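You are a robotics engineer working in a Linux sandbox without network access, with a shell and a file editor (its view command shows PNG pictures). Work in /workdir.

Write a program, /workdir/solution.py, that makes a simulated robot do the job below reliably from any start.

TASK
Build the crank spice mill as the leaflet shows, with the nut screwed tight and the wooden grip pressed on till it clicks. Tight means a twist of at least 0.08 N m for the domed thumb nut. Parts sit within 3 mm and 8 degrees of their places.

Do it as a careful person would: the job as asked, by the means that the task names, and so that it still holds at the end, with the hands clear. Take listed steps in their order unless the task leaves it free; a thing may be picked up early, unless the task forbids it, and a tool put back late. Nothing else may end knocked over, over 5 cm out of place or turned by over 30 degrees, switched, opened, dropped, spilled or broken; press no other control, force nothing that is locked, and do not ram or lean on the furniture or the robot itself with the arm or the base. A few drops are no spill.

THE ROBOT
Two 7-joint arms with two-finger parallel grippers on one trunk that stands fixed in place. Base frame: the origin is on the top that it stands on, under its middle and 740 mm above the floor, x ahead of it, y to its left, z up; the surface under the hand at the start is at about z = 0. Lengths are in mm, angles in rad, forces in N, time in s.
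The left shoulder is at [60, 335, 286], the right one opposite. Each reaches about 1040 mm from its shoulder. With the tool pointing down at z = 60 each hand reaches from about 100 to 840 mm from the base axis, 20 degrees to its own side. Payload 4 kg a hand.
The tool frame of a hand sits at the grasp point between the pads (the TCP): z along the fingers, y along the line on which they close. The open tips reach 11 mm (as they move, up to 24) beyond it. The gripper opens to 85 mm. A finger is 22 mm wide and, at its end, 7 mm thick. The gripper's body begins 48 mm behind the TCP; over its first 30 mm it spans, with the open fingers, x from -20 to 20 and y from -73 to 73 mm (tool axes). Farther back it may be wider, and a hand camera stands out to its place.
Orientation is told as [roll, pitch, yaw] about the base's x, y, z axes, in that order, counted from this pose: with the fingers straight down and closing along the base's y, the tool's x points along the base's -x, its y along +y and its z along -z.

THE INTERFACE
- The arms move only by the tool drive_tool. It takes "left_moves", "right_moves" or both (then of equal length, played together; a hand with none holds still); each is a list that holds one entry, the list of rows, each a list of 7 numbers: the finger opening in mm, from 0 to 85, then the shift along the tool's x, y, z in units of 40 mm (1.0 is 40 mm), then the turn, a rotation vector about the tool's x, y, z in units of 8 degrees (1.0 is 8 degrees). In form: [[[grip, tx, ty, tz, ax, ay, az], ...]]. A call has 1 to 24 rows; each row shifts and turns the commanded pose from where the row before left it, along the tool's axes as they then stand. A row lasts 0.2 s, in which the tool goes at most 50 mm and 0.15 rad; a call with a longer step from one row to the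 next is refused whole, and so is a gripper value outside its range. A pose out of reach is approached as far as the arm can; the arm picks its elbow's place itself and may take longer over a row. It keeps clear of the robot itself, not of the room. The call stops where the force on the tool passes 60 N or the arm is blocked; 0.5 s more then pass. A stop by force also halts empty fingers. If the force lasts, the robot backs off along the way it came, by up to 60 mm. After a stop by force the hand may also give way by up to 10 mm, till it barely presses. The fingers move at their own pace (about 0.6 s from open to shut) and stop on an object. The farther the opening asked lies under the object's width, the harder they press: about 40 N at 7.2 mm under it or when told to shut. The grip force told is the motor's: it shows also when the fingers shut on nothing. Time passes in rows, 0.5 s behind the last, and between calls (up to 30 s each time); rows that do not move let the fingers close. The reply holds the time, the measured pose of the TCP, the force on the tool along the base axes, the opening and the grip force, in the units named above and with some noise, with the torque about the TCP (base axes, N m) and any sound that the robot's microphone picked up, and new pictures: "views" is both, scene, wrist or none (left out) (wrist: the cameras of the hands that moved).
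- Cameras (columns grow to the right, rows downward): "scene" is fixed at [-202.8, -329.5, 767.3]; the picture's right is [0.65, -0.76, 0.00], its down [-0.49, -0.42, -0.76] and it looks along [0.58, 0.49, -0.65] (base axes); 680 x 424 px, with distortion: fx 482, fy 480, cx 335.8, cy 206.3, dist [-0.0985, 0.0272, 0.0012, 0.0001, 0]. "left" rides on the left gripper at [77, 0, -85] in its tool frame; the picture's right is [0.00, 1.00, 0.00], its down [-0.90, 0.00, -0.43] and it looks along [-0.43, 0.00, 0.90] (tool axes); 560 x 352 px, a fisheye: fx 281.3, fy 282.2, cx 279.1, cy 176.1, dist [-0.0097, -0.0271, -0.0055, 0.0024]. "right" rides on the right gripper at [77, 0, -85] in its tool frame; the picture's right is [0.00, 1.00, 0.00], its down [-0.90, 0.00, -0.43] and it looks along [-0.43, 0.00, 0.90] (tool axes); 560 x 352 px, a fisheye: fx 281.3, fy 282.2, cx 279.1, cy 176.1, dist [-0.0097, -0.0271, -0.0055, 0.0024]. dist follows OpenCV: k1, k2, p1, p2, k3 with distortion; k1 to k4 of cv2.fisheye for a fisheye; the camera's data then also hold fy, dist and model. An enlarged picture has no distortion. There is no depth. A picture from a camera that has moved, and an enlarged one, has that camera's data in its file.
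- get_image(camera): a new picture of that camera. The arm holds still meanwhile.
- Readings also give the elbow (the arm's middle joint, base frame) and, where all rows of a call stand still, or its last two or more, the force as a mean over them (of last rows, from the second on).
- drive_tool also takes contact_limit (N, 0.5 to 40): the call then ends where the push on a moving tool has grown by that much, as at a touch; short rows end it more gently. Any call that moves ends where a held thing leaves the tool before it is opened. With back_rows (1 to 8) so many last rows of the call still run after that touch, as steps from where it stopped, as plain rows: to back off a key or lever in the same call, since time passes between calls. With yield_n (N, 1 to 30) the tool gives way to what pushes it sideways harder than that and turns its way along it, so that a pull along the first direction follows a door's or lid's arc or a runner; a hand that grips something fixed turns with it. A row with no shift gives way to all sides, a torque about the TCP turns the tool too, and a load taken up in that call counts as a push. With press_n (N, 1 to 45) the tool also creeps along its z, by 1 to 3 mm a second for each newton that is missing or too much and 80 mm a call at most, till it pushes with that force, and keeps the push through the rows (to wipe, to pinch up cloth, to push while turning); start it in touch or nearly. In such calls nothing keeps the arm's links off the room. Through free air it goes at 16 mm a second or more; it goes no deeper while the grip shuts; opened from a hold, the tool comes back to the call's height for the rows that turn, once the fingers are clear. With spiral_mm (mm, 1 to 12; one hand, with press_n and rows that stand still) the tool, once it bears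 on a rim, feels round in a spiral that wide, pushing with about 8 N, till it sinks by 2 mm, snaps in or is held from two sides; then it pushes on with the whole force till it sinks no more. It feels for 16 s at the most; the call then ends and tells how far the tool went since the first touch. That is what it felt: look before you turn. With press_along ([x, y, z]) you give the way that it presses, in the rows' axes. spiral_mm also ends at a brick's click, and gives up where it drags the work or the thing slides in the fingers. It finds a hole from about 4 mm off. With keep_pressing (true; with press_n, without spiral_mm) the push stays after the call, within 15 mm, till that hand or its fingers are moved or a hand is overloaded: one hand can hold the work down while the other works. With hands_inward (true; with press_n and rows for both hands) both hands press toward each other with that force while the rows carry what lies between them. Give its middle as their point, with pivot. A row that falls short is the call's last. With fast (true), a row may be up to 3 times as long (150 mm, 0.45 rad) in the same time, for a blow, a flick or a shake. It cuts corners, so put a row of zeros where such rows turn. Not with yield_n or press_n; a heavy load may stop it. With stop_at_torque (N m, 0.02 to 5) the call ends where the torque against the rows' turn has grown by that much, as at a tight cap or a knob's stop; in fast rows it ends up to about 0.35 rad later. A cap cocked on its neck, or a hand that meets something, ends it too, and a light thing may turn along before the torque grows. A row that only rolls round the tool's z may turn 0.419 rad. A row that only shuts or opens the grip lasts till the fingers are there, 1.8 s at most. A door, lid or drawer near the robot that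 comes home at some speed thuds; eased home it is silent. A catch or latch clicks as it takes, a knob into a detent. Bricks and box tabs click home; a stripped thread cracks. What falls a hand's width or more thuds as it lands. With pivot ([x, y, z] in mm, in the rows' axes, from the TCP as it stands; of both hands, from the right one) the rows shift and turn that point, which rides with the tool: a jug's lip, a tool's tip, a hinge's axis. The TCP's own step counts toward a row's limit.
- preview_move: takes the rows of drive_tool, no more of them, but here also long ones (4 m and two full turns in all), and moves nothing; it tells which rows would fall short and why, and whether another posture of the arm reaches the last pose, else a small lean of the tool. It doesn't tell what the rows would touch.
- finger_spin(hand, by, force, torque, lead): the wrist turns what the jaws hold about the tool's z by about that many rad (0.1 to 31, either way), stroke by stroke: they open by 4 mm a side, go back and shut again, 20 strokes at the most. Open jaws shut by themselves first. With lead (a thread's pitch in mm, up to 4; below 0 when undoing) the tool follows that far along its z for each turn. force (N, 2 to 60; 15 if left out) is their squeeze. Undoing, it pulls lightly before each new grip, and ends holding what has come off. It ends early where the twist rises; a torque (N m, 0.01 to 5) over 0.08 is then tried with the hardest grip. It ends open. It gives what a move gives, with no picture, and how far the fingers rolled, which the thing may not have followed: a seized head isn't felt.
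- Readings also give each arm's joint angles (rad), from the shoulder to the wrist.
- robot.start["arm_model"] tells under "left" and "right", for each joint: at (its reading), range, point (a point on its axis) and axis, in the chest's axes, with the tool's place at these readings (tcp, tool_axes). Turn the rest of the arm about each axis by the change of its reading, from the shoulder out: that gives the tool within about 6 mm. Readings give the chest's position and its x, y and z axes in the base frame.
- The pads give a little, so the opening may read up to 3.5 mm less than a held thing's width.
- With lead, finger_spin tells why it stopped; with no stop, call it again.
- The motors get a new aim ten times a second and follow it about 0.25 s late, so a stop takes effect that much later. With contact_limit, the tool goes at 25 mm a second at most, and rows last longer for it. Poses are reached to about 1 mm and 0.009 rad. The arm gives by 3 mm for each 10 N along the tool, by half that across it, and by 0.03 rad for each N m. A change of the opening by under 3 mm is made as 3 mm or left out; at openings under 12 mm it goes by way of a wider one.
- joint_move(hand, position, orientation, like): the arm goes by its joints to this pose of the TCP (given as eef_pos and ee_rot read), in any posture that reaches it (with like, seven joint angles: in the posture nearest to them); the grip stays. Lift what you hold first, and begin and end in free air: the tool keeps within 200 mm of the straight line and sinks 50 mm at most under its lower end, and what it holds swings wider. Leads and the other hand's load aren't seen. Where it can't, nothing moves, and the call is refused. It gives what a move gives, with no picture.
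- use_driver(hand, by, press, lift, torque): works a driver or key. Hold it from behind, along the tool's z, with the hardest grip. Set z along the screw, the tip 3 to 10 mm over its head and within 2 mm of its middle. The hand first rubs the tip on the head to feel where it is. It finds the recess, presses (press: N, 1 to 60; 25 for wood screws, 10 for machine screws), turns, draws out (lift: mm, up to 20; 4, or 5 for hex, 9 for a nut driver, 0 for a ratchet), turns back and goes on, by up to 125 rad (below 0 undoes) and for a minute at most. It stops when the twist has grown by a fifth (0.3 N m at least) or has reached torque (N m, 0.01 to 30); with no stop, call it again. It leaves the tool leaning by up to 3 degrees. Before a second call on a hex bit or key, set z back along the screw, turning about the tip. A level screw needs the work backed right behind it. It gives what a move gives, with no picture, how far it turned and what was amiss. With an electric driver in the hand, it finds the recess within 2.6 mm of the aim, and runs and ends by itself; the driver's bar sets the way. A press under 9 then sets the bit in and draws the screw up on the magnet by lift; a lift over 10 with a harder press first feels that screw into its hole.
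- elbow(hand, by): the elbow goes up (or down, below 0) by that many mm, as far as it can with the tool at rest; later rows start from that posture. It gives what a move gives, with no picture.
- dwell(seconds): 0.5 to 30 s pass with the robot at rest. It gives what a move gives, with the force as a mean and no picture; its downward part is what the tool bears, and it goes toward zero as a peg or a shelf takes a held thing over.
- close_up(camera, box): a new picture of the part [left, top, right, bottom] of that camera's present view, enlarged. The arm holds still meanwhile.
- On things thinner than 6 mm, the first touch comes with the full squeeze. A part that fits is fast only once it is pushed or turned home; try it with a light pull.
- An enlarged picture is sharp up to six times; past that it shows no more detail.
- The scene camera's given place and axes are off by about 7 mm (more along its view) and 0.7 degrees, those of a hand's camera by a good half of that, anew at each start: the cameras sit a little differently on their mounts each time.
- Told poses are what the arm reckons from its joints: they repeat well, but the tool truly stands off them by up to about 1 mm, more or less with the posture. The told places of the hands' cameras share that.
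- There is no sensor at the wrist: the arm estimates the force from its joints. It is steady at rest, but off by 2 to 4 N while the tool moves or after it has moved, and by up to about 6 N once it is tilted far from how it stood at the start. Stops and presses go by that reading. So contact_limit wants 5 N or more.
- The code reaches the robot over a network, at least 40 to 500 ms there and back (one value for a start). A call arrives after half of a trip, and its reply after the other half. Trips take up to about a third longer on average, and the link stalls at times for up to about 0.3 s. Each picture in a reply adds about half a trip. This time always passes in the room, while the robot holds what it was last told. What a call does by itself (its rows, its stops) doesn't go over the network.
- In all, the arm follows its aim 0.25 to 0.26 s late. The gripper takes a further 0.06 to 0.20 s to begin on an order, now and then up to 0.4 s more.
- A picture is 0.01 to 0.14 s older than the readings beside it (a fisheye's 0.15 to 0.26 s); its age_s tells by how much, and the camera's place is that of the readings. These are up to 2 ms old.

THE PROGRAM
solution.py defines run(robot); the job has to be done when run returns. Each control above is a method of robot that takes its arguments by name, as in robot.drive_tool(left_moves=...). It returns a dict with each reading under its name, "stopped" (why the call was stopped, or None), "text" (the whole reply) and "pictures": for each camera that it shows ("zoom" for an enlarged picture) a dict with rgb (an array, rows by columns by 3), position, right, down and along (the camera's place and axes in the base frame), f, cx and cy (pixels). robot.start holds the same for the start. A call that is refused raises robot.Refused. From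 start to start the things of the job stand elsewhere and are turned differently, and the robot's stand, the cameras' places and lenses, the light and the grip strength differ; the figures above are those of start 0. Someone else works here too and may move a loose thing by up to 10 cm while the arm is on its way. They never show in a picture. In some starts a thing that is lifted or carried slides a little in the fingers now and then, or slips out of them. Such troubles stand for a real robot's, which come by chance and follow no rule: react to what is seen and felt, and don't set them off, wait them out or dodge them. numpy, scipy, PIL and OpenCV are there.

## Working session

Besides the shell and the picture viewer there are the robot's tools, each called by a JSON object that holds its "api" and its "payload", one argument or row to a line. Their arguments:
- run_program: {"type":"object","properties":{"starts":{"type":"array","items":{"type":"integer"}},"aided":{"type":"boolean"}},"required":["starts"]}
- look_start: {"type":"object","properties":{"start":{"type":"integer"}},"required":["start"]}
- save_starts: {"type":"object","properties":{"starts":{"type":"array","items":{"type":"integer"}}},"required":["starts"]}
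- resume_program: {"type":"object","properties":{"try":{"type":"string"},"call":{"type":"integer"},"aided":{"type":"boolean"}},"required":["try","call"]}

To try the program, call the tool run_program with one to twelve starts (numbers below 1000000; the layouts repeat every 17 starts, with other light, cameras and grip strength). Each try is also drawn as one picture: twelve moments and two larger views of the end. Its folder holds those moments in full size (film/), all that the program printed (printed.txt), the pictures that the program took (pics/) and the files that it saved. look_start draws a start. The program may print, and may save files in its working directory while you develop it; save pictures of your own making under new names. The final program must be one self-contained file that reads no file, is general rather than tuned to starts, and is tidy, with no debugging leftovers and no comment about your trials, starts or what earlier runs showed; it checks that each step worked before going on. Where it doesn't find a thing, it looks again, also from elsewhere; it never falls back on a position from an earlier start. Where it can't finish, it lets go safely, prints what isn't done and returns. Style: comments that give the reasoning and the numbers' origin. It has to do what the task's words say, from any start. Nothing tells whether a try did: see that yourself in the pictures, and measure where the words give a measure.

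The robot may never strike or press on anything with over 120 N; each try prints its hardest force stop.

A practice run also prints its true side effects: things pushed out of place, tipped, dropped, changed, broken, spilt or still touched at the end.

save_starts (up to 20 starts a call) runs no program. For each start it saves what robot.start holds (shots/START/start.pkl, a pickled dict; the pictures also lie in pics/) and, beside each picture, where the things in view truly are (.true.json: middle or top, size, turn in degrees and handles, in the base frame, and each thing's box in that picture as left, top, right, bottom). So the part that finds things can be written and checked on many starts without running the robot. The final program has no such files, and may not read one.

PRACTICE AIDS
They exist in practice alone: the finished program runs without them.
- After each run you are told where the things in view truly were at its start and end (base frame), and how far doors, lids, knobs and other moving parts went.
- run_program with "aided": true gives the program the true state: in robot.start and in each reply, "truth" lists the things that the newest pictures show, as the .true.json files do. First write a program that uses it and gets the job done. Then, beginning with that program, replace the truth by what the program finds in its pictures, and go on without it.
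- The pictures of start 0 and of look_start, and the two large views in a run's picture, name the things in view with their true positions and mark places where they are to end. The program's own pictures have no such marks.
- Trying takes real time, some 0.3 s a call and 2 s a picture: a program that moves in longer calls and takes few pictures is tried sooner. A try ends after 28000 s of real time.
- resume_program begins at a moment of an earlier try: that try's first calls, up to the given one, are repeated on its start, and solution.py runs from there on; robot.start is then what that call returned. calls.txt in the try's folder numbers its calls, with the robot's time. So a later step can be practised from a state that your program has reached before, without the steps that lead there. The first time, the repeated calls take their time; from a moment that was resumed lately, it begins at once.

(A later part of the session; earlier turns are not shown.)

```bash
cd /workdir; cat dev/p6_arm.py
```

```text
# ======================================================================================
# Arms
# ======================================================================================

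ROW_MM, ROW_RAD = 40.0, np.radians(8)  # the units of a row of drive_tool
MOST_ROWS = 24
UPPER_ARM, FOREARM, HAND = 421.0, 314.0, 310.0  # between the joints' points in arm_model
NOMINAL_MOUNT = pose(np.array([[0, -0.9024, -0.431], [1, 0, 0], [0, -0.431, 0.9024]]),
                     [77, 0, -85])
WIDE_OPEN = 85.0
OUT_OF_REACH = "out of reach"  # the words of a reply in which a row fell short


class Rig:
    """The robot with its latest readings."""

    def __init__(self, robot):
        self.robot = robot
        self.reading = robot.start
        self.left, self.right = Arm(self, "left"), Arm(self, "right")
        self.arms = (self.left, self.right)
        self.snapped = False  # whether the microphone has heard a snap since this was cleared

    def call(self, control, **arguments):
        try:
            self.reading = getattr(self.robot, control)(**arguments)
        except self.robot.Refused as refusal:
            raise Trouble(f"{control} was refused: {refusal}") from refusal
        self.snapped |= any(line.startswith("heard") and ("snap" in line or "click" in line)
                            for line in self.reading["text"].splitlines())
        return self.reading

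    def other(self, arm):
        return self.right if arm is self.left else self.left


class Arm:
    """One arm, its gripper and its camera."""

    def __init__(self, rig, side):
        self.rig, self.side = rig, side
        model = rig.robot.start["arm_model"][side]
        self.shoulder = np.add(rig.reading["chest position"], [*model["point"][0][:2], 0])
        # The left arm's turning joints count the other way round.
        self.mirror = np.where(np.arange(7) % 2, 1.0, np.sign(model["axis"][0][2]))
        self.mount = NOMINAL_MOUNT  # the camera in the tool's frame
        self.aim = self.pose  # rows count from the commanded pose, so it is kept track of
        self.opening = min(WIDE_OPEN, self.width)
        self.load = None  # what it holds
        self.needed = False  # whether it has to stay where it is

    def read(self, name):
        return np.array(self.rig.reading[f"{self.side}_{name}"], float)

    @property
    def pose(self):
        axes = Rotation.from_euler("xyz", self.read("ee_rot")).as_matrix() @ FINGERS_DOWN
        return pose(axes, self.read("eef_pos"))

    @property
    def width(self):
        return float(self.read("grip_width"))

    # ---------------------------------------------------------------- reach

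    def posture(self, tool):
        """The joint angles for a tool pose with the elbow straight up, as the right arm
        counts them, and the distance from shoulder to wrist. The last angle, the roll, is 0
        with the camera on the side away from the shoulder."""
        fingers = tool[:3, 2]
        span = tool[:3, 3] - HAND * fingers - self.shoulder
        stretch = np.linalg.norm(span)
        at_wrist, at_shoulder = (
            np.arccos(np.clip((stretch ** 2 + a ** 2 - b ** 2) / (2 * stretch * a), -1, 1))
            for a, b in ((FOREARM, UPPER_ARM), (UPPER_ARM, FOREARM)))
        sideways = level(heading(span) + np.pi / 2)
        forearm = turn(sideways * at_wrist) @ unit(span)
        hinge = unit(np.cross(forearm, fingers))
        # A wrist that is nearly straight bends back sooner than the forearm turns right round.
        if hinge @ sideways < -0.6 * min(1.0, angle_between(forearm, fingers)):
            hinge = -hinge
        return np.array([heading(span), angle_between(UP, span) - at_shoulder, 0.0,
                         at_wrist + at_shoulder, angle_about(-forearm, sideways, hinge),
                         angle_about(hinge, forearm, fingers),
                         angle_about(-fingers, -hinge, tool[:3, 1])]), stretch

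    def strain(self, tool):
        """0 well inside the joints' ranges, 1 or more at their ends. The elbow's range gives
        stretches of 244 to 735 mm; the wrist bends by 2.04 and rolls by 3.05 rad. An upper arm
        that leans back or swings behind its shoulder may meet the scene camera, or come forward
        again turned over; and the arms meet when one is 110 mm from the other's shoulder."""
        joints, stretch = self.posture(tool)
        ends = carry(tool, [0 * UP, -HAND * UP]) - self.shoulder * [1, -1, 1]
        return max(0.0, (310 - stretch) / 55, (stretch - 670) / 57, (abs(joints[5]) - 1.6) / 0.4,
                   (abs(joints[6]) - 2.1) / 0.7, (0.2 - joints[1]) / 0.2,
                   (abs(joints[0]) - 1.7) / 0.5, (210 - np.hypot(*ends.T[:2]).min()) / 70)

    def effort(self, tool):
        """The strain, with a leaning to near poses: far ones leave few routes to them. A wrist
        that is bent both back and sideways may come forward again turned over."""
        distance = np.hypot(*(tool[:3, 3] - self.shoulder)[:2])
        twist, bend = self.posture(tool)[0][4:6]
        cramp = max(0, 0.15 - bend * np.cos(twist)) * abs(bend * np.sin(twist))
        return self.strain(tool) + distance / 1000 + max(0, distance - 600) / 150 + 12 * cramp

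    def route_strain(self, route, roll):
        """The strain along a route. The roll is counted on from that at its start, as the
        wrist can't pass from one end of its range to the other."""
        strains = list(map(self.strain, route))
        rolls = np.abs(np.unwrap([roll, *(self.posture(tool)[0][6] for tool in route)]))
        return (max(0.3, *strains) + 0.3 * np.mean(strains)
                + 5 * max(0, rolls.max() - 3.0, max(strains) - 0.9))

    def routes(self, start, goal):
        """Lists of poses from start to goal: straight or round the shoulder, with the hand
        turning either way."""
        a, b = start[:3, 3] - self.shoulder, goal[:3, 3] - self.shoulder
        short = wrap(heading(goal[:3, 1]) - heading(start[:3, 1]))
        for spin in (short, short - np.copysign(2 * np.pi, short)):
            unspun = pose(about_z(-spin) @ goal[:3, :3], goal[:3, 3])
            distance, angle = gap(start, unspun)
            shares = np.linspace(0, 1, int(max(distance / 30, (angle + abs(spin)) / 0.2)) + 2)[1:]
            for bow in (0.0, 0.5, 1.0):
                route = []
                for share in shares:
                    straight = blend(start, unspun, share)
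                    radius = (1 - share) * np.hypot(*a[:2]) + share * np.hypot(*b[:2])
                    arc = radius * level(heading(a) + share * wrap(heading(b) - heading(a)))
                    aside = (self.shoulder + arc - straight[:3, 3]) * [1, 1, 0]
                    route.append(pose(about_z(share * spin) @ straight[:3, :3],
                                      straight[:3, 3] + bow * aside))
                yield route

    # ---------------------------------------------------------------- moves

    def rows_to(self, goals, step, turn_step):
        """Rows, and the pose after each, that lead through the goals in straight lines."""
        rows, here = [], self.aim
        for goal in goals:
            distance, angle = gap(here, goal)
            count = int(max(1, np.ceil(distance / step), np.ceil(angle / turn_step)))
            start = here
            for k in range(1, count + 1):
                there = blend(start, goal, k / count)
                change = inverse(here) @ there
                numbers = [self.opening, *change[:3, 3] / ROW_MM,
                           *turn_vector(change[:3, :3]) / ROW_RAD]
                rows.append(([float(number) for number in numbers], there))
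                here = there
        return rows

    def drive(self, *goals, step=35.0, turn_step=0.13, rest=0, **options):
        """Go through the goals; `rest` rows more let the arm come to a stand. Returns why
        the move was stopped, or None."""
        rows = self.rows_to(list(goals) + [goals[-1]] * rest, step, turn_step)
        for first in range(0, len(rows), MOST_ROWS):
            part = rows[first:first + MOST_ROWS]
            moves = {f"{self.side}_moves": [[row for row, _ in part]]}
            reply = self.rig.call("drive_tool", **moves, **options)
            stopped = reply["stopped"] or (OUT_OF_REACH if OUT_OF_REACH in reply["text"] else None)
            self.aim = part[-1][1]
            if stopped:
                self.aim = self.pose
                return stopped
        return None

    def go(self, *goals, **options):
        """A move through free air, which has to arrive."""
        self.arrived(goals[-1], self.drive(*goals, **options))

    def arrived(self, goal, stopped):
        for _ in range(2):
            distance, angle = gap(self.pose, goal)
            if distance < 13 and angle < 0.06 and stopped in (None, OUT_OF_REACH):
                return
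            stopped = stopped or self.drive(goal, rest=3)  # it may only be lagging
        self.aim = self.pose
        raise Trouble(f"the {self.side} hand fell {distance:.0f} mm and {angle:.2f} rad short"
                      f" ({stopped or 'no reason given'})")

    def settle(self, goal, within=0.25, tries=5):
        """The joints stick by up to 1 mm; the readings show that, so aim off against it."""
        for _ in range(tries):
            distance, angle = gap(self.pose, goal)
            if distance < within and angle < 0.006:
                return
            here = self.pose
            axes = blend(pose(), pose(goal[:3, :3] @ here[:3, :3].T), 0.7)[:3, :3]
            self.drive(pose(axes @ self.aim[:3, :3],
                            self.aim[:3, 3] + 0.7 * (goal[:3, 3] - here[:3, 3])), rest=1)

    def swing(self, goal):
        """Go by the joints, and arrive with the elbow straight up."""
        like = self.posture(goal)[0] * self.mirror
        angles = Rotation.from_matrix(goal[:3, :3] @ FINGERS_DOWN).as_euler("xyz")
        stopped = self.rig.call("joint_move", hand=self.side, position=goal[:3, 3].tolist(),
                                orientation=angles.tolist(), like=like.tolist())["stopped"]
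        self.aim = goal
        self.arrived(goal, stopped)

    def turned_over(self):
        """Whether the shoulder or the wrist is in another posture than the reckoned one."""
        strays = np.abs(self.read("joint angles") * self.mirror - self.posture(self.pose)[0])
        return strays[[0, 2, 4]].max() > np.pi / 2 or strays[6] > np.pi

    def roll_to(self, roll):
        """The poses that turn a hanging hand about its own line till the wrist has this roll."""
        told = self.read("joint angles")[6] * self.mirror[6]
        spin = roll - told - wrap(self.posture(self.aim)[0][6] - told)
        return [pose(downward(heading(-self.aim[:3, 0]) + angle), self.aim[:3, 3])
                for angle in np.linspace(0, spin, int(abs(spin) / 0.13) + 2)]

    def hanging(self, bearing, radius, height):
        """The pose with the fingers down and the wrist unrolled, told from the shoulder."""
        return pose(downward(bearing + np.pi),
                    self.shoulder * [1, 1, 0] + radius * level(bearing) + height * UP)

    def raise_elbow(self):
        """The reach is reckoned for an elbow straight up, but it drifts aside in long moves."""
        joints = self.read("joint angles")
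        if abs(joints[2] * np.sin(joints[1])) > 0.25:
            self.rig.call("elbow", hand=self.side, by=300)

    def jaws(self, opening):
        self.opening = float(np.clip(opening, 0, WIDE_OPEN))
        self.drive(self.aim)

    # ---------------------------------------------------------------- looks

    def snap(self):
        return View(self.rig.robot.get_image(camera=self.side)["pictures"][self.side], self)

    def zoom(self, points):
        """An enlarged picture of the patch that holds these points."""
        whole = View(self.rig.robot.start["pictures"][self.side], self)
        pixels = whole.project(points)
        low, high = pixels.min(axis=0), pixels.max(axis=0)
        half = max(np.max(high - low) / 2, 32)  # a smaller patch would show no more detail
        corners = np.clip((low + high) / 2 + [[-half], [half]], 0, whole.size)
        if np.min(corners[1] - corners[0]) < 24:
            return self.snap()
        box = np.round(corners).astype(int).ravel().tolist()
        return View(self.rig.robot.close_up(camera=self.side, box=box)["pictures"]["zoom"], self)

    def looking_at(self, point, height, yaw, slant, lean):
        """The tool pose from which the camera sees a point from that height above it, along a
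        line that is `slant` off the vertical."""
        axes = downward(yaw, lean)
        eye = point + height * (UP - np.tan(slant) * level(yaw))
        return pose(axes, eye - axes @ self.mount[:3, 3])

    def easy_yaw(self, point):
        """The yaw at which the wrist is in the middle of its roll over a point."""
        return heading(self.shoulder - point)
```

```bash
cd /workdir; cat dev/p9d_builder.py
```

```text
# ======================================================================================
# Building the mill
# ======================================================================================

# The height of each part's foot on the mill, from the parts' sizes. The nut and the grip
# rest that high before they are driven home.
SEATS = {"ring burr": 68.0, "spindle": 51.0, "hopper": 86.0, "cover": 130.0, "collar": 156.0,
         "setting ring": 168.0, "crank": 178.0, "nut": 192.3, "grip": 185.3}
TIP_HEIGHT = SEATS["spindle"] + SPINDLE_TOP
# The height from which each part is let down: 4 mm over the first thing that it meets.
ENTRIES = (dict.fromkeys(SEATS, TIP_HEIGHT + 4)
           | {"ring burr": 90.0, "spindle": 103.0, "grip": 206.0})
TIGHT_CRANK, TIGHT_NUT = 178.8, 187.0  # the heights of their feet once the nut is tight
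# How far the fingers may lean on a part that is put in its place. Past 0.55 rad the camera
# looks nearly level, and tells too little of the distance; a toppled spindle leaves no choice.
MOST_LEAN = {"nut": 0.06, "drawer": 0.12, "spindle": np.pi}
DRAWER_HOME = pose(None, [0, -50, 12])  # in the body's frame
LYING_FLAT = 25.0  # how far out the drawer still lies flat; at 43 mm it tips
PLINTH_REACH = 88.0  # from the body's axis to a corner of its plinth
FACING = -np.pi / 2  # the body's yaw with its mouth toward the robot
THREAD_PITCH = 0.8  # of M5
NUT_TORQUE = 0.15  # N m; about twice what counts as tight
STROKE = 2.0  # rad; well within the wrist's range
NUT_MISSED = 18.0  # jaws that are narrower than this have shut beside the nut
TRIES = 5  # for each step


def drawer_way(side):
    """The drawer's poses on its way in, in the body's frame. Its play of 1 mm to either side
    is no more than the error of measurement. So it comes down askew over the plinth, puts one
    corner in well clear of the mouth's side, leans on that side (the light body gives way),
    straightens, and goes in as far as the fingers beside it allow."""
    corner = ((36, -58, 25, 0.15), (36, -56, 13.5, 0.15), (36, -43, 13.5, 0.15),
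              (40.5, -43, 13.5, 0.15), (41, -43, 13.5, 0), (40.5, -7, 13.5, 0))
    return [pose(about_z(side * askew), [side * x, y, z]) @ pose(None, [-side * 39, -86, 0])
            for x, y, z, askew in corner]


class Builder(Handler):
    """The leaflet's steps."""

    def __init__(self, robot):
        super().__init__(robot)
        self.shaken = False  # whether the mill may have moved since it was measured

    @property
    def body(self):
        return self.places["body"]

    # ---------------------------------------------------------------- the body

    def stand_body(self):
        """Stand the body with its mouth toward the robot, where the drawer has room."""
        self.locate("body")
        sides = sorted((self.body @ pose(about_z(yaw)) for yaw in circle(4)),
                       key=lambda frame: -frame[0, 1])
        # The side that faces the leaflet can't be seen; it is the one if no other is.
        self.places["body"] = next((side for side in sides[:3] if self.shows_mouth(side)), sides[3])
        self.site, in_the_way = self.choose_site()
        for name in in_the_way:
            self.set_down(self.pick(name, for_use=False))
        if self.site is not self.body:
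            self.slide_body()
            self.locate("body")
            if not self.shows_mouth(self.body):
                raise Trouble("the body's mouth doesn't face the robot")
            distance, angle = gap(self.body, self.site)
            if distance > 8 or angle > 0.1:
                raise Trouble("the body didn't get to its site")

    def choose_site(self):
        """Where to build, and the loose things that lie in the way there. Both hands work
        best about 400 mm ahead of the robot."""
        clouds = {name: carry(frame, SHAPES[name].cloud) for name, frame in self.places.items()
                  if name != "body"} | {"mast": MAST}
        loose = self.loose()

        def weigh(site, turning):
            rooms = {name: self.clearance([RUN_UP], site, cloud) for name, cloud in clouds.items()}
            for name, cloud in clouds.items() if turning else ():
                low = cloud[cloud[:, 2] < 90, :2] - site[:2, 3]
                rooms[name] = min(rooms[name], np.linalg.norm(low, axis=1).min() - PLINTH_REACH)
            in_the_way = [name for name in loose if rooms[name] < 3]
            room = min(room for name, room in rooms.items() if name not in in_the_way)
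            return tightness(room - 3) + len(in_the_way), site, in_the_way

        x, y = self.body[:2, 3]
        if 365 < x < 450 and abs(wrap(heading(self.body[:3, 0]) - FACING)) < 0.35:
            cost, site, in_the_way = weigh(self.body, False)
            if cost < 1:
                return site, in_the_way
        best = np.inf, None, None
        options = itertools.product(range(330, 451, 10), y + np.arange(-80, 81, 8), (0, -0.2, 0.2))
        for cost, place, askew in sorted(
                (np.hypot(ahead - x, aside - y) / 250 + abs(ahead - 400) / 80 + abs(askew),
                 (ahead, aside, 0), askew) for ahead, aside, askew in options):
            if cost < best[0]:
                extra, site, in_the_way = weigh(pose(about_z(FACING + askew), place), True)
                best = min(best, (cost + extra, site, in_the_way), key=cost_of)
        if best[1] is None:
            raise Trouble("there is no room to build")
        return best[1:]

    def slide_body(self):
        """Take the body by its top, slide it to its site and turn it there."""
        start, middle, best = self.body, self.site[:3, 3], (np.inf, None)
        short = wrap(heading(self.site[:3, 0]) - heading(start[:3, 0]))
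        spins = short, short - np.sign(short) * 2 * np.pi
        for arm, spin in itertools.product(self.rig.arms, spins):
            obstacles = self.obstacles(arm, ["body"])
            way = [start] + [pose(about_z(angle) @ start[:3, :3], middle)
                             for angle in np.linspace(0, spin, int(abs(spin) / 0.15) + 2)]
            for grasp in grasps("body"):
                tools = [frame @ grasp.tool for frame in way]
                cost = max(map(arm.strain, tools)) + 0.15 * abs(spin)
                if cost < best[0]:
                    cost += tightness(min(self.clearance(gripper(54), tool, obstacles)
                                          for tool in tools) - 5)
                    best = min(best, (cost, (arm, grasp, way)), key=cost_of)
        if best[1] is None:
            raise Trouble("no hand can turn the body")
        arm, grasp, way = best[1]
        self.grasp("body", arm, grasp, 54)
        try:
            arm.go(*(frame @ inverse(arm.load.hold) for frame in way[1:]),
                   step=8, turn_step=0.08, rest=2)
        finally:
            self.release(arm)

    # ---------------------------------------------------------------- the hands' roles

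    @property
    def driver(self):
        """The arm that drives the nut: the right one, on whose side the small parts lie, as far
        as it works at ease over the mill. That is up to 565 mm from its shoulder."""
        near = np.hypot(*(self.site[:3, 3] - self.rig.right.shoulder)[:2]) < 565
        return self.rig.right if near else self.rig.left

    @property
    def helper(self):
        return self.rig.other(self.driver)

    def sideways(self, bearing, radius, height, roll=0.0):
        """A level hand that points at the mill's axis; unrolled, its camera is on top."""
        return pose(downward(bearing + np.pi, -np.pi / 2) @ about_z(roll),
                    self.body[:3, 3] + radius * level(bearing) + height * UP)

    def crank_bearing(self):
        """Where the crank has to point for the helping hand to get at it."""
        helper = self.helper
        side = np.sign(helper.shoulder[1]) * np.pi / 2

        def cost(bearing):
            fork = max(helper.strain(self.sideways(bearing, radius, 177))
                       for radius in (88, FORK_CLEAR))
            pliers = min(helper.strain(self.sideways(bearing, 89, 196, roll))
                         for roll in (-np.pi / 2, np.pi / 2))
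            return max(fork, pliers) + 0.3 * abs(bearing - side)
        return min(side + np.arange(-0.3, 0.31, 0.1), key=cost)

    def seating(self, arm, name, hold, width):
        if np.pi - tilt(hold) > MOST_LEAN.get(name, 0.55):
            return np.inf, None
        if name == "drawer":
            if carry(inverse(hold), 0 * UP)[1] > 20:  # the fingers would stop it too far out
                return np.inf, None
            ways = [[self.body @ stop for stop in drawer_way(side)] for side in (-1, 1)]
        else:
            if name == "nut" and arm is not self.driver:
                return np.inf, None
            if name == "crank" and abs(hold[1, 1]) < np.cos(0.09):  # held by its pin, or askew
                return np.inf, None
            place = carry(self.places["crank"], PIN) if name == "grip" else self.body[:3, 3]
            ways = [[pose(about_z(yaw), [*place[:2], height])
                     for height in (ENTRIES[name] + 6, SEATS[name])] for yaw in circle(24)]
            if name == "crank":  # the square may stand at any turn; it is turned on afterwards
                stops = (-0.8, ENTRIES[name]), (0.8, ENTRIES[name]), (0, SEATS[name])
                ways = [[pose(about_z(self.crank_bearing() + aside), place + height * UP)
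                         for aside, height in stops]]
        obstacles, best = self.obstacles(arm, [name]), (np.inf, None)
        blocks = gripper(min(WIDE_OPEN, width + 11))
        options = []
        for way in ways:
            tools = [frame @ inverse(hold) for frame in way]
            roll = abs(arm.posture(tools[0])[0][6])
            options.append((max(map(arm.strain, tools)), roll, tools, way))
        for strain, roll, tools, way in sorted(options, key=lambda option: option[:2]):
            cost = strain + 0.05 * roll
            if strain < STRAIN_LIMIT and cost < best[0]:
                cost += tightness(min(self.clearance(blocks, tool, obstacles) for tool in tools))
                best = min(best, (cost, way), key=cost_of)
        return best

    # ---------------------------------------------------------------- the drawer

    def slide_drawer_in(self):
        if "drawer" not in self.built:
            self.enter_drawer()
        out = self.sight_drawer()
        if out > 1.0:
            self.push_drawer(out)
            out = self.sight_drawer()
            if out > 1.5:
                raise Trouble(f"the drawer still stands out by {out:.1f} mm")

    def enter_drawer(self):
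        self.sight_mill()
        arm = self.fetch("drawer")
        load = arm.load
        way = self.seating(arm, "drawer", load.hold, load.width)[1]
        self.travel(arm, way[0] @ inverse(load.hold))
        # The body is too light for a catch to be felt, so look again at the last moment.
        for _ in range(2):
            load.check()
            before = way[1] @ inverse(load.hold)
            arm.go(before, step=5, rest=1)
        arm.settle(before)
        stops = [arm.aim @ inverse(before) @ stop @ inverse(load.hold) for stop in way[2:]]
        if arm.drive(*np.repeat(stops, 3, axis=0), step=3, turn_step=0.03, contact_limit=TOUCH + 3):
            self.still_held(arm)
            arm.go(shifted(arm.aim, (before - arm.aim)[:3, 3]), step=5)
            raise Trouble("the drawer catches on the body's mouth")
        self.lower(arm, 1.0)
        self.release(arm)
        self.built.append("drawer")

    def sight_drawer(self):
        """Measure how far the drawer stands out of the body. Half in, it may have tipped over
        the plinth's edge as far as its play allows."""
        self.locate("body")
        self.site, self.shaken = self.body, False
        front = carry(self.body, [0, -80, 32])
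        view = self.look(None, front, 75, 200, heading(self.body[:3, 1]), 0.4)
        starts = [self.body @ pose(turn([droop, 0, 0]), [0, -62, 12]) @ pose(None, [0, 12 - out, 0])
                  for out in range(0, 67, 6) for droop in (0, 0.12)[:1 + (out > 30)]]
        found = max((fit(SHAPES["drawer"], start, [view], SLIDE + SWIVEL, 3.0,
                         [(SHAPES["body"], self.body)], self.body[:3, :3], (2, 20, 0, 0, 0, 0.03))
                     for start in starts), key=share_of)
        if found.share < SIGHTED:
            self.built.remove("drawer")
            raise Trouble("the drawer doesn't show in the body")
        self.places["drawer"] = found.frame
        return -carry(inverse(self.body @ DRAWER_HOME), found.frame[:3, 3])[1]

    def at_knob(self, yaw, middle, farther):
        """The tool's pose with the pads so much farther out than the middle of the drawer's
        knob, which is told in the frame of the drawer at home."""
        place = middle + [0, -farther, tip_reach(0) - 9]
        return self.body @ DRAWER_HOME @ pose(downward(yaw), place)

    def push_drawer(self, out):
        """Push on the knob's end with the side of the shut fingers: a drawer that is held
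        binds, and takes the body along. The body is too light to be felt, so the push goes by
        measure, 1.5 mm past home."""
        def pusher(yaw, out):
            return self.at_knob(yaw, KNOB_MIDDLE, 5 + PAD + out)

        def cost(option):
            arm, yaw = option
            obstacles = self.obstacles(arm, ["drawer"])
            return max(arm.effort(tool) + tightness(self.clearance(gripper(32), tool, obstacles))
                       for tool in (pusher(yaw, out), pusher(yaw, 0)))

        arm, yaw = min(itertools.product(self.rig.arms, (-np.pi / 2, np.pi / 2)), key=cost)
        if out > LYING_FLAT + 6:
            self.level_drawer(arm, yaw)
            arm.go(pusher(yaw, LYING_FLAT + 10), step=8, rest=1)
            arm.jaws(0)
        else:
            self.travel(arm, pusher(yaw, out + 10), 0)
        if not arm.drive(pusher(yaw, -1.5), step=3, contact_limit=TOUCH + 4, rest=2):
            arm.settle(pusher(yaw, -1.5), within=0.4)
        arm.go(pusher(yaw, 14), step=8)

    def level_drawer(self, arm, yaw):
        """A drawer that hangs over the plinth's edge jams when it is pushed. Lift it by its
        knob, and bring it in till it lies flat. The pads reach 5 mm farther out than the knob's
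        middle, for the palm to clear the body's top."""
        start = carry(inverse(self.body @ DRAWER_HOME) @ self.places["drawer"], KNOB_MIDDLE)
        over, there, lifted, end = (self.at_knob(yaw, middle, 5) for middle in (
            start + 40 * UP, start, KNOB_MIDDLE + [0, start[1] - KNOB_MIDDLE[1] + 1, 1.5],
            KNOB_MIDDLE + [0, -LYING_FLAT, 1]))
        self.travel(arm, over, 32)
        if arm.drive(there, step=4, contact_limit=TOUCH + 2, rest=1):
            raise Trouble("the fingers met something on their way down to the drawer's knob")
        arm.settle(there, within=0.5)
        arm.jaws(KNOB_WIDTH - 8)
< truncated lines 289-299 >
...e)."""
        parts = [(SHAPES[name], self.places[name]) for name in self.built if name not in without]
        return parts + [(arm.load.shape, arm.load.frame)] if arm.load else parts

    def note_fall(self, name):
        self.built.remove(name)
        self.bench.upset.add(name)

    def sight_mill(self):
        if self.shaken:
            self.locate("body")
            self.shaken = False

    def sight_body(self, arm):
        """Measure the body with the camera that has just measured the held part."""
        view = arm.zoom(carry(self.body, square(54, 40, 86).corners))
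        found = fit(SHAPES["body"], self.body, [view], SLIDE + SWIVEL, 2.0, self.screens(arm),
                    sway=(2, 2, 2, 0.03, 0.03, 0.03))
        if found.share < SIGHTED:
            raise Trouble("the body doesn't show where it stood")
        self.note("body", found.frame)

    def sight_entry(self, arm, seat):
        """Measure what the held part has to go onto. Returns the part's pose over that."""
        name = arm.load.name
        if name in ("ring burr", "spindle", "hopper"):
            self.sight_body(arm)
            place = self.body[:3, 3]
        elif name == "grip":
            crank = self.places["crank"]
            view = arm.zoom(ball(carry(crank, PIN - 10 * UP), 25))
            found = fit(CRANK_END, crank, [view], SLIDE, 2.5, self.screens(arm, "crank"))
            if found.share < SIGHTED:
                raise Trouble("the crank's pin doesn't show where it should")
            place = carry(found.frame, PIN)
        else:
            view = arm.zoom(ball(carry(self.places["spindle"], 134 * UP), 22))
            tip = fit_tip(self.places["spindle"], view, self.screens(arm, "spindle")).frame
            self.places["spindle"], place = tip, tip[:3, 3]
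            if name == "crank":
                yaw = heading(seat[:3, 0])
                seat = pose(about_z(yaw + wrap(heading(tip[:3, 0]) - yaw, np.pi / 2)))
        return pose(seat[:3, :3], [*place[:2], ENTRIES[name]])

    def sink(self, arm, height, step, slack, pushes=3):
        """Lower the held part to a height, give or take the slack. A part that has met a
        chamfer slides in at a further push; if it stays caught, lift it off again."""
        load = arm.load
        for _ in range(pushes):
            self.lower(arm, load.frame[2, 3] - height + slack - 1.5, step)
            if load.frame[2, 3] < height + slack:
                return
        short = load.frame[2, 3] - SEATS[load.name]
        arm.go(shifted(arm.aim, (ENTRIES[load.name] + 6 - load.frame[2, 3]) * UP), step=8)
        raise Trouble(f"the {load.name} catches {short:.1f} mm over its seat")

    def put_on(self, name):
        """Bring a part to its seat. Returns the arm, which still holds it."""
        self.sight_mill()
        arm = self.fetch(name)
        load = arm.load
        seat = self.seating(arm, name, load.hold, load.width)[1][-1]
        # First wait beyond the place, so that the camera sees that past the part.
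        over = pose(seat[:3, :3], [*seat[:2, 3], ENTRIES[name] + 6]) @ inverse(load.hold)
        beyond = {"crank": 16, "hopper": 0, "spindle": 25}.get(name, load.shape.high[0] + 6)
        aside = [-beyond, 0, 0]
        if name == "crank" and load.hold[0, 0] > 0:  # its arm lies between its eye and the camera
            aside = [load.hold[0, 3] - 25, 20, 0]
        self.travel(arm, shifted(over, about_z(heading(over[:3, 0])) @ aside))
        load.check()
        entry = self.sight_entry(arm, seat)
        tool = entry @ inverse(load.hold)
        arm.go(shifted(tool, 6 * UP), tool, step=15, rest=1)
        arm.settle(tool)
        # The stops on the way, with the step down to each: the hand is set right again
        # wherever a close fit begins.
        axis = pose(entry[:3, :3], self.body[:3, 3])
        stops = {"spindle": [(entry, 64, 3)], "hopper": [(entry, 101, 5)],
                 "cover": [(entry, 178, 1.5), (axis, 139, 3)], "collar": [(entry, 176, 1.5)],
                 "setting ring": [(entry, 176, 1.5)], "crank": [(entry, 190, 1.5)]}.get(name, [])
        for under, height, step in stops:
            self.sink(arm, height, step, 1.5)
            arm.settle(upright(under, height) @ inverse(load.hold))
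        if name == "grip":  # on the pin's tip it would bend the crank down by 9 mm at each push
            self.sink(arm, SEATS[name] - 1, 1.2, 2.0, pushes=1)
        else:  # nothing that a part could catch on lies less than 5 mm over its seat
            self.sink(arm, SEATS[name], 0.8 if name == "crank" else 1.2, 3.5)
        if name == "crank":
            self.turn_on_axis(arm, wrap(heading(seat[:3, 0]) - heading(entry[:3, 0])), 1.0)
        return arm

    def turn_on_axis(self, arm, spin, lift=0.0):
        """Turn a held part that sits on the spindle, with that in the middle of its play."""
        held = arm.load.frame
        start = upright(pose(held[:3, :3], self.body[:3, 3]), held[2, 3] + lift)
        way = [start @ pose(about_z(angle)) @ inverse(arm.load.hold)
               for angle in np.linspace(0, spin, int(abs(spin) / 0.1) + 2)]
        arm.go(*way, rest=2)
        arm.settle(way[-1], within=0.5)

    def stack(self, name):
        """Put a part on the mill and let go of it."""
        arm = self.put_on(name)
        self.release(arm)
        self.places[name] = pose(about_z(heading(self.places[name][:3, 0])),
                                 self.body[:3, 3] + SEATS[name] * UP)
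        self.built.append(name)

    # ---------------------------------------------------------------- nut and grip

    def sight_crank(self, tight):
        """Measure where the crank points and how it hangs. Returns its bearing."""
        self.sight_mill()
        arm = self.helper if self.driver.load else self.driver
        crank = self.places["crank"]
        # It turns freely, so a wider look follows if it isn't where it was.
        for radius, swings in ((65, (0, -0.1, 0.1)), (100, np.arange(-0.8, 0.81, 0.1))):
            middle = carry(crank, [105 - radius, 0, 8])
            views = [self.look(arm, middle, radius, 100 + radius, arm.easy_yaw(middle) + roll, 0.45)
                     for roll in (-0.7, 0.7)]
            starts = [upright(crank, crank[2, 3]) @ pose(about_z(swing) @ turn([0, droop, 0]))
                      for swing in swings for droop in (0.02, 0.15)]
            screens = self.screens(arm, "crank")
            found = max((fit(SHAPES["crank"], start, views, range(6), 3.0, screens,
                             sway=(3, 3, 3, 0.1, 0.1, 0.2)) for start in starts), key=share_of)
            if found.share >= SIGHTED:
                break
        else:
            raise Trouble("the crank doesn't show on the spindle")
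        frame = found.frame
        if tight:  # the pictures tell its distance to 1 mm only; the nut fixes its height better
            sight = np.mean([view.camera[:3, 3] for view in views], axis=0) - middle
            frame = shifted(frame, sight / sight[2] * (TIGHT_CRANK - frame[2, 3]))
        if "grip" in self.built:
            self.places["grip"] = frame @ inverse(crank) @ self.places["grip"]
        self.places["crank"] = frame
        return heading(frame[:3, 0])

    def screw_nut_on(self):
        """One hand turns the nut, while the other's open fingers keep the crank from turning."""
        driver, helper = self.driver, self.helper
        bearing = self.sight_crank(tight=False)
        if "nut" in self.built and not self.inspect("nut", self.places["nut"], driver):
            self.note_fall("nut")
        if "nut" in self.built:
            self.take_nut(driver, 0.0)
        else:
            self.put_on("nut")
            self.built.append("nut")
        self.places["nut"], driver.load, driver.needed = driver.load.frame, None, True
        fork, away = (self.sideways(bearing, radius, 177) for radius in (88, FORK_CLEAR))
        try:
            self.travel(helper, away, 40)
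            helper.go(fork, step=10, rest=1)
            helper.settle(fork, within=0.5)
            helper.jaws(17)
            tight = self.tighten(driver)
        finally:
            if driver.width > NUT_MISSED:  # beside the nut, they would push the mill over
                driver.jaws(PINCHES["nut"][0] + 11)
        driver.go(shifted(driver.aim, 35 * UP), step=10)
        driver.needed = False
        helper.jaws(40)
        helper.go(away, step=10)
        if not tight:
            raise Trouble("the nut didn't get tight")
        self.places["nut"][2, 3] = TIGHT_NUT
        self.shaken = True  # the strokes walk the light mill by 2 or 3 mm

    def tighten(self, arm):
        """Spin the nut down. True once it has stood the torque twice running. Left to itself,
        finger_spin may make strokes that swing the elbow out and drag the light mill about; so
        each call is one short stroke, and the open hand is set back on the axis after it."""
        start, rolled, stops = self.places["nut"][2, 3], 0.0, 0
        while stops < 2 and rolled < 70:  # 5.3 mm of thread take about 42 rad
            reply = self.rig.call("finger_spin", hand=arm.side, by=STROKE, force=15,
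                                  torque=NUT_TORQUE, lead=THREAD_PITCH)
            rolled += max(1.0, reply["fingers rolled"])
            stops = stops + 1 if "torque" in (reply["stopped"] or "") else 0
            height = max(TIGHT_NUT, start - THREAD_PITCH * rolled / (2 * np.pi))
            self.places["nut"] = pose(None, self.body[:3, 3] + height * UP)
            arm.aim, arm.opening = arm.pose, arm.width
            if arm.width < NUT_MISSED:
                return False
            back = [pose(tool[:3, :3], [*self.body[:2, 3], tool[2, 3]])
                    for tool in arm.roll_to(STROKE / 2)]
            arm.go(*back, rest=1)
            arm.settle(back[-1], within=0.6, tries=3)
        return stops == 2

    def take_nut(self, arm, spin):
        """Grip the nut on the spindle from above, with room in the wrist for a turn."""
        width, height = PINCHES["nut"]
        self.places["nut"] = pose(None, self.places["nut"][:3, 3])
        yaw = arm.easy_yaw(self.body[:3, 3]) - spin / 2
        self.grasp("nut", arm, pinch(height * UP, yaw, 0.0, width), width + 15)

    def press_grip_on(self):
        """Set the grip on the pin. Pressing on it would bend the crank and tip the mill, so
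        the helping hand then squeezes grip and crank together, like pliers."""
        self.sight_crank(tight=True)
        if "grip" not in self.built:
            self.rig.snapped = False
            self.release(self.put_on("grip"))
            self.built.append("grip")
        helper = self.helper
        bearing = heading(self.places["grip"][:3, 3] - self.body[:3, 3])
        # The grip's top is 33 mm over its foot, and the crank's underside 7 mm under that.
        middle = self.places["grip"][2, 3] + (33 - 7) / 2
        roll = min((-np.pi / 2, np.pi / 2),
                   key=lambda roll: helper.strain(self.sideways(bearing, 89, middle, roll)))
        upright, away, pliers = (self.sideways(bearing, radius, middle, angle) for radius, angle
                                 in ((FORK_CLEAR, 0), (FORK_CLEAR, roll), (89, roll)))
        self.travel(helper, upright, 66)
        helper.go(away, rest=1)
        helper.settle(away, within=0.6)
        met = helper.drive(helper.aim @ inverse(away) @ pliers, step=5,
                           contact_limit=TOUCH + 2, rest=1)
        squeezed = helper.width
        if not met:
            helper.settle(pliers, within=0.6)
            helper.jaws(0)
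            helper.drive(helper.aim, rest=5)
            squeezed = helper.width
            helper.jaws(66)
        helper.go(away, step=10)
        helper.go(upright)
        if squeezed < 32:  # crank and grip are 39 mm high together, crank and pin 24
            self.note_fall("grip")
            raise Trouble("the grip is not on its pin")
        if not self.rig.snapped:
            raise Trouble("the grip didn't click")

    def point_crank(self):
        """Turn the crank by the nut, the way that tightens it, to where the leaflet shows it,
        and set the spindle in the middle of its play."""
        arm, bearing = self.driver, self.sight_crank(tight=True)
        spin = wrap(heading(self.body[:3, 0]) - bearing + np.pi - 0.3) - np.pi + 0.3
        self.take_nut(arm, spin)
        held = arm.load.frame
        self.turn_on_axis(arm, spin)
        for name in ("crank", "grip"):
            self.places[name] = arm.load.frame @ inverse(held) @ self.places[name]
        self.release(arm)
        off = wrap(self.sight_crank(tight=True) - heading(self.body[:3, 0]))
        if abs(off) > 0.06:
            raise Trouble(f"the crank points {np.degrees(off):.0f} degrees aside")

    # ---------------------------------------------------------------- the whole job

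    def attempt(self, step):
        """Try a step till it works. True if it did."""
        self.tried.clear()
        for count in range(TRIES):
            try:
                if count:
                    self.recover()
                for arm in self.rig.arms:  # a hold that has failed twice is given up
                    if count == 2 and arm.load and arm.load.name != "spindle":
                        self.set_down(arm)
                step()
                return True
            except Trouble as trouble:
                print(f"trouble: {trouble}")
                self.shaken = True
        return False

    def build(self):
        """Returns the steps that aren't done."""
        steps = {"look over the bench": self.survey, "stand the body ready": self.stand_body,
                 "slide the drawer in": self.slide_drawer_in}
        for name in list(SEATS)[:-2]:
            steps[f"put the {name} on"] = functools.partial(self.stack, name)
        steps |= {"screw the nut tight": self.screw_nut_on, "press the grip on": self.press_grip_on,
                  "point the crank": self.point_crank}
        undone = list(steps)
        while undone and self.attempt(steps[undone[0]]):
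            print(f"done: {undone.pop(0)}")
        return undone

    def let_go(self, arm):
        """Set down what a hand holds: on a free place, or else on whatever lies under it."""
        if arm.load and not self.attempt(lambda: arm.load and self.set_down(arm)) and arm.load:
            self.lower(arm, arm.load.frame[2, 3])
            self.release(arm)

    def finish(self, complete):
        """Leave the hands empty and clear of the work."""
        if not complete:
            self.attempt(self.recover)
            for arm in self.rig.arms:
                self.attempt(functools.partial(self.let_go, arm))
        for arm in self.parks:
            self.attempt(functools.partial(self.park, arm))


def run(robot):
    builder = Builder(robot)
    undone = builder.build()
    builder.finish(complete=not undone)
    print("not done: " + "; ".join(undone) if undone else "the mill is built")
```

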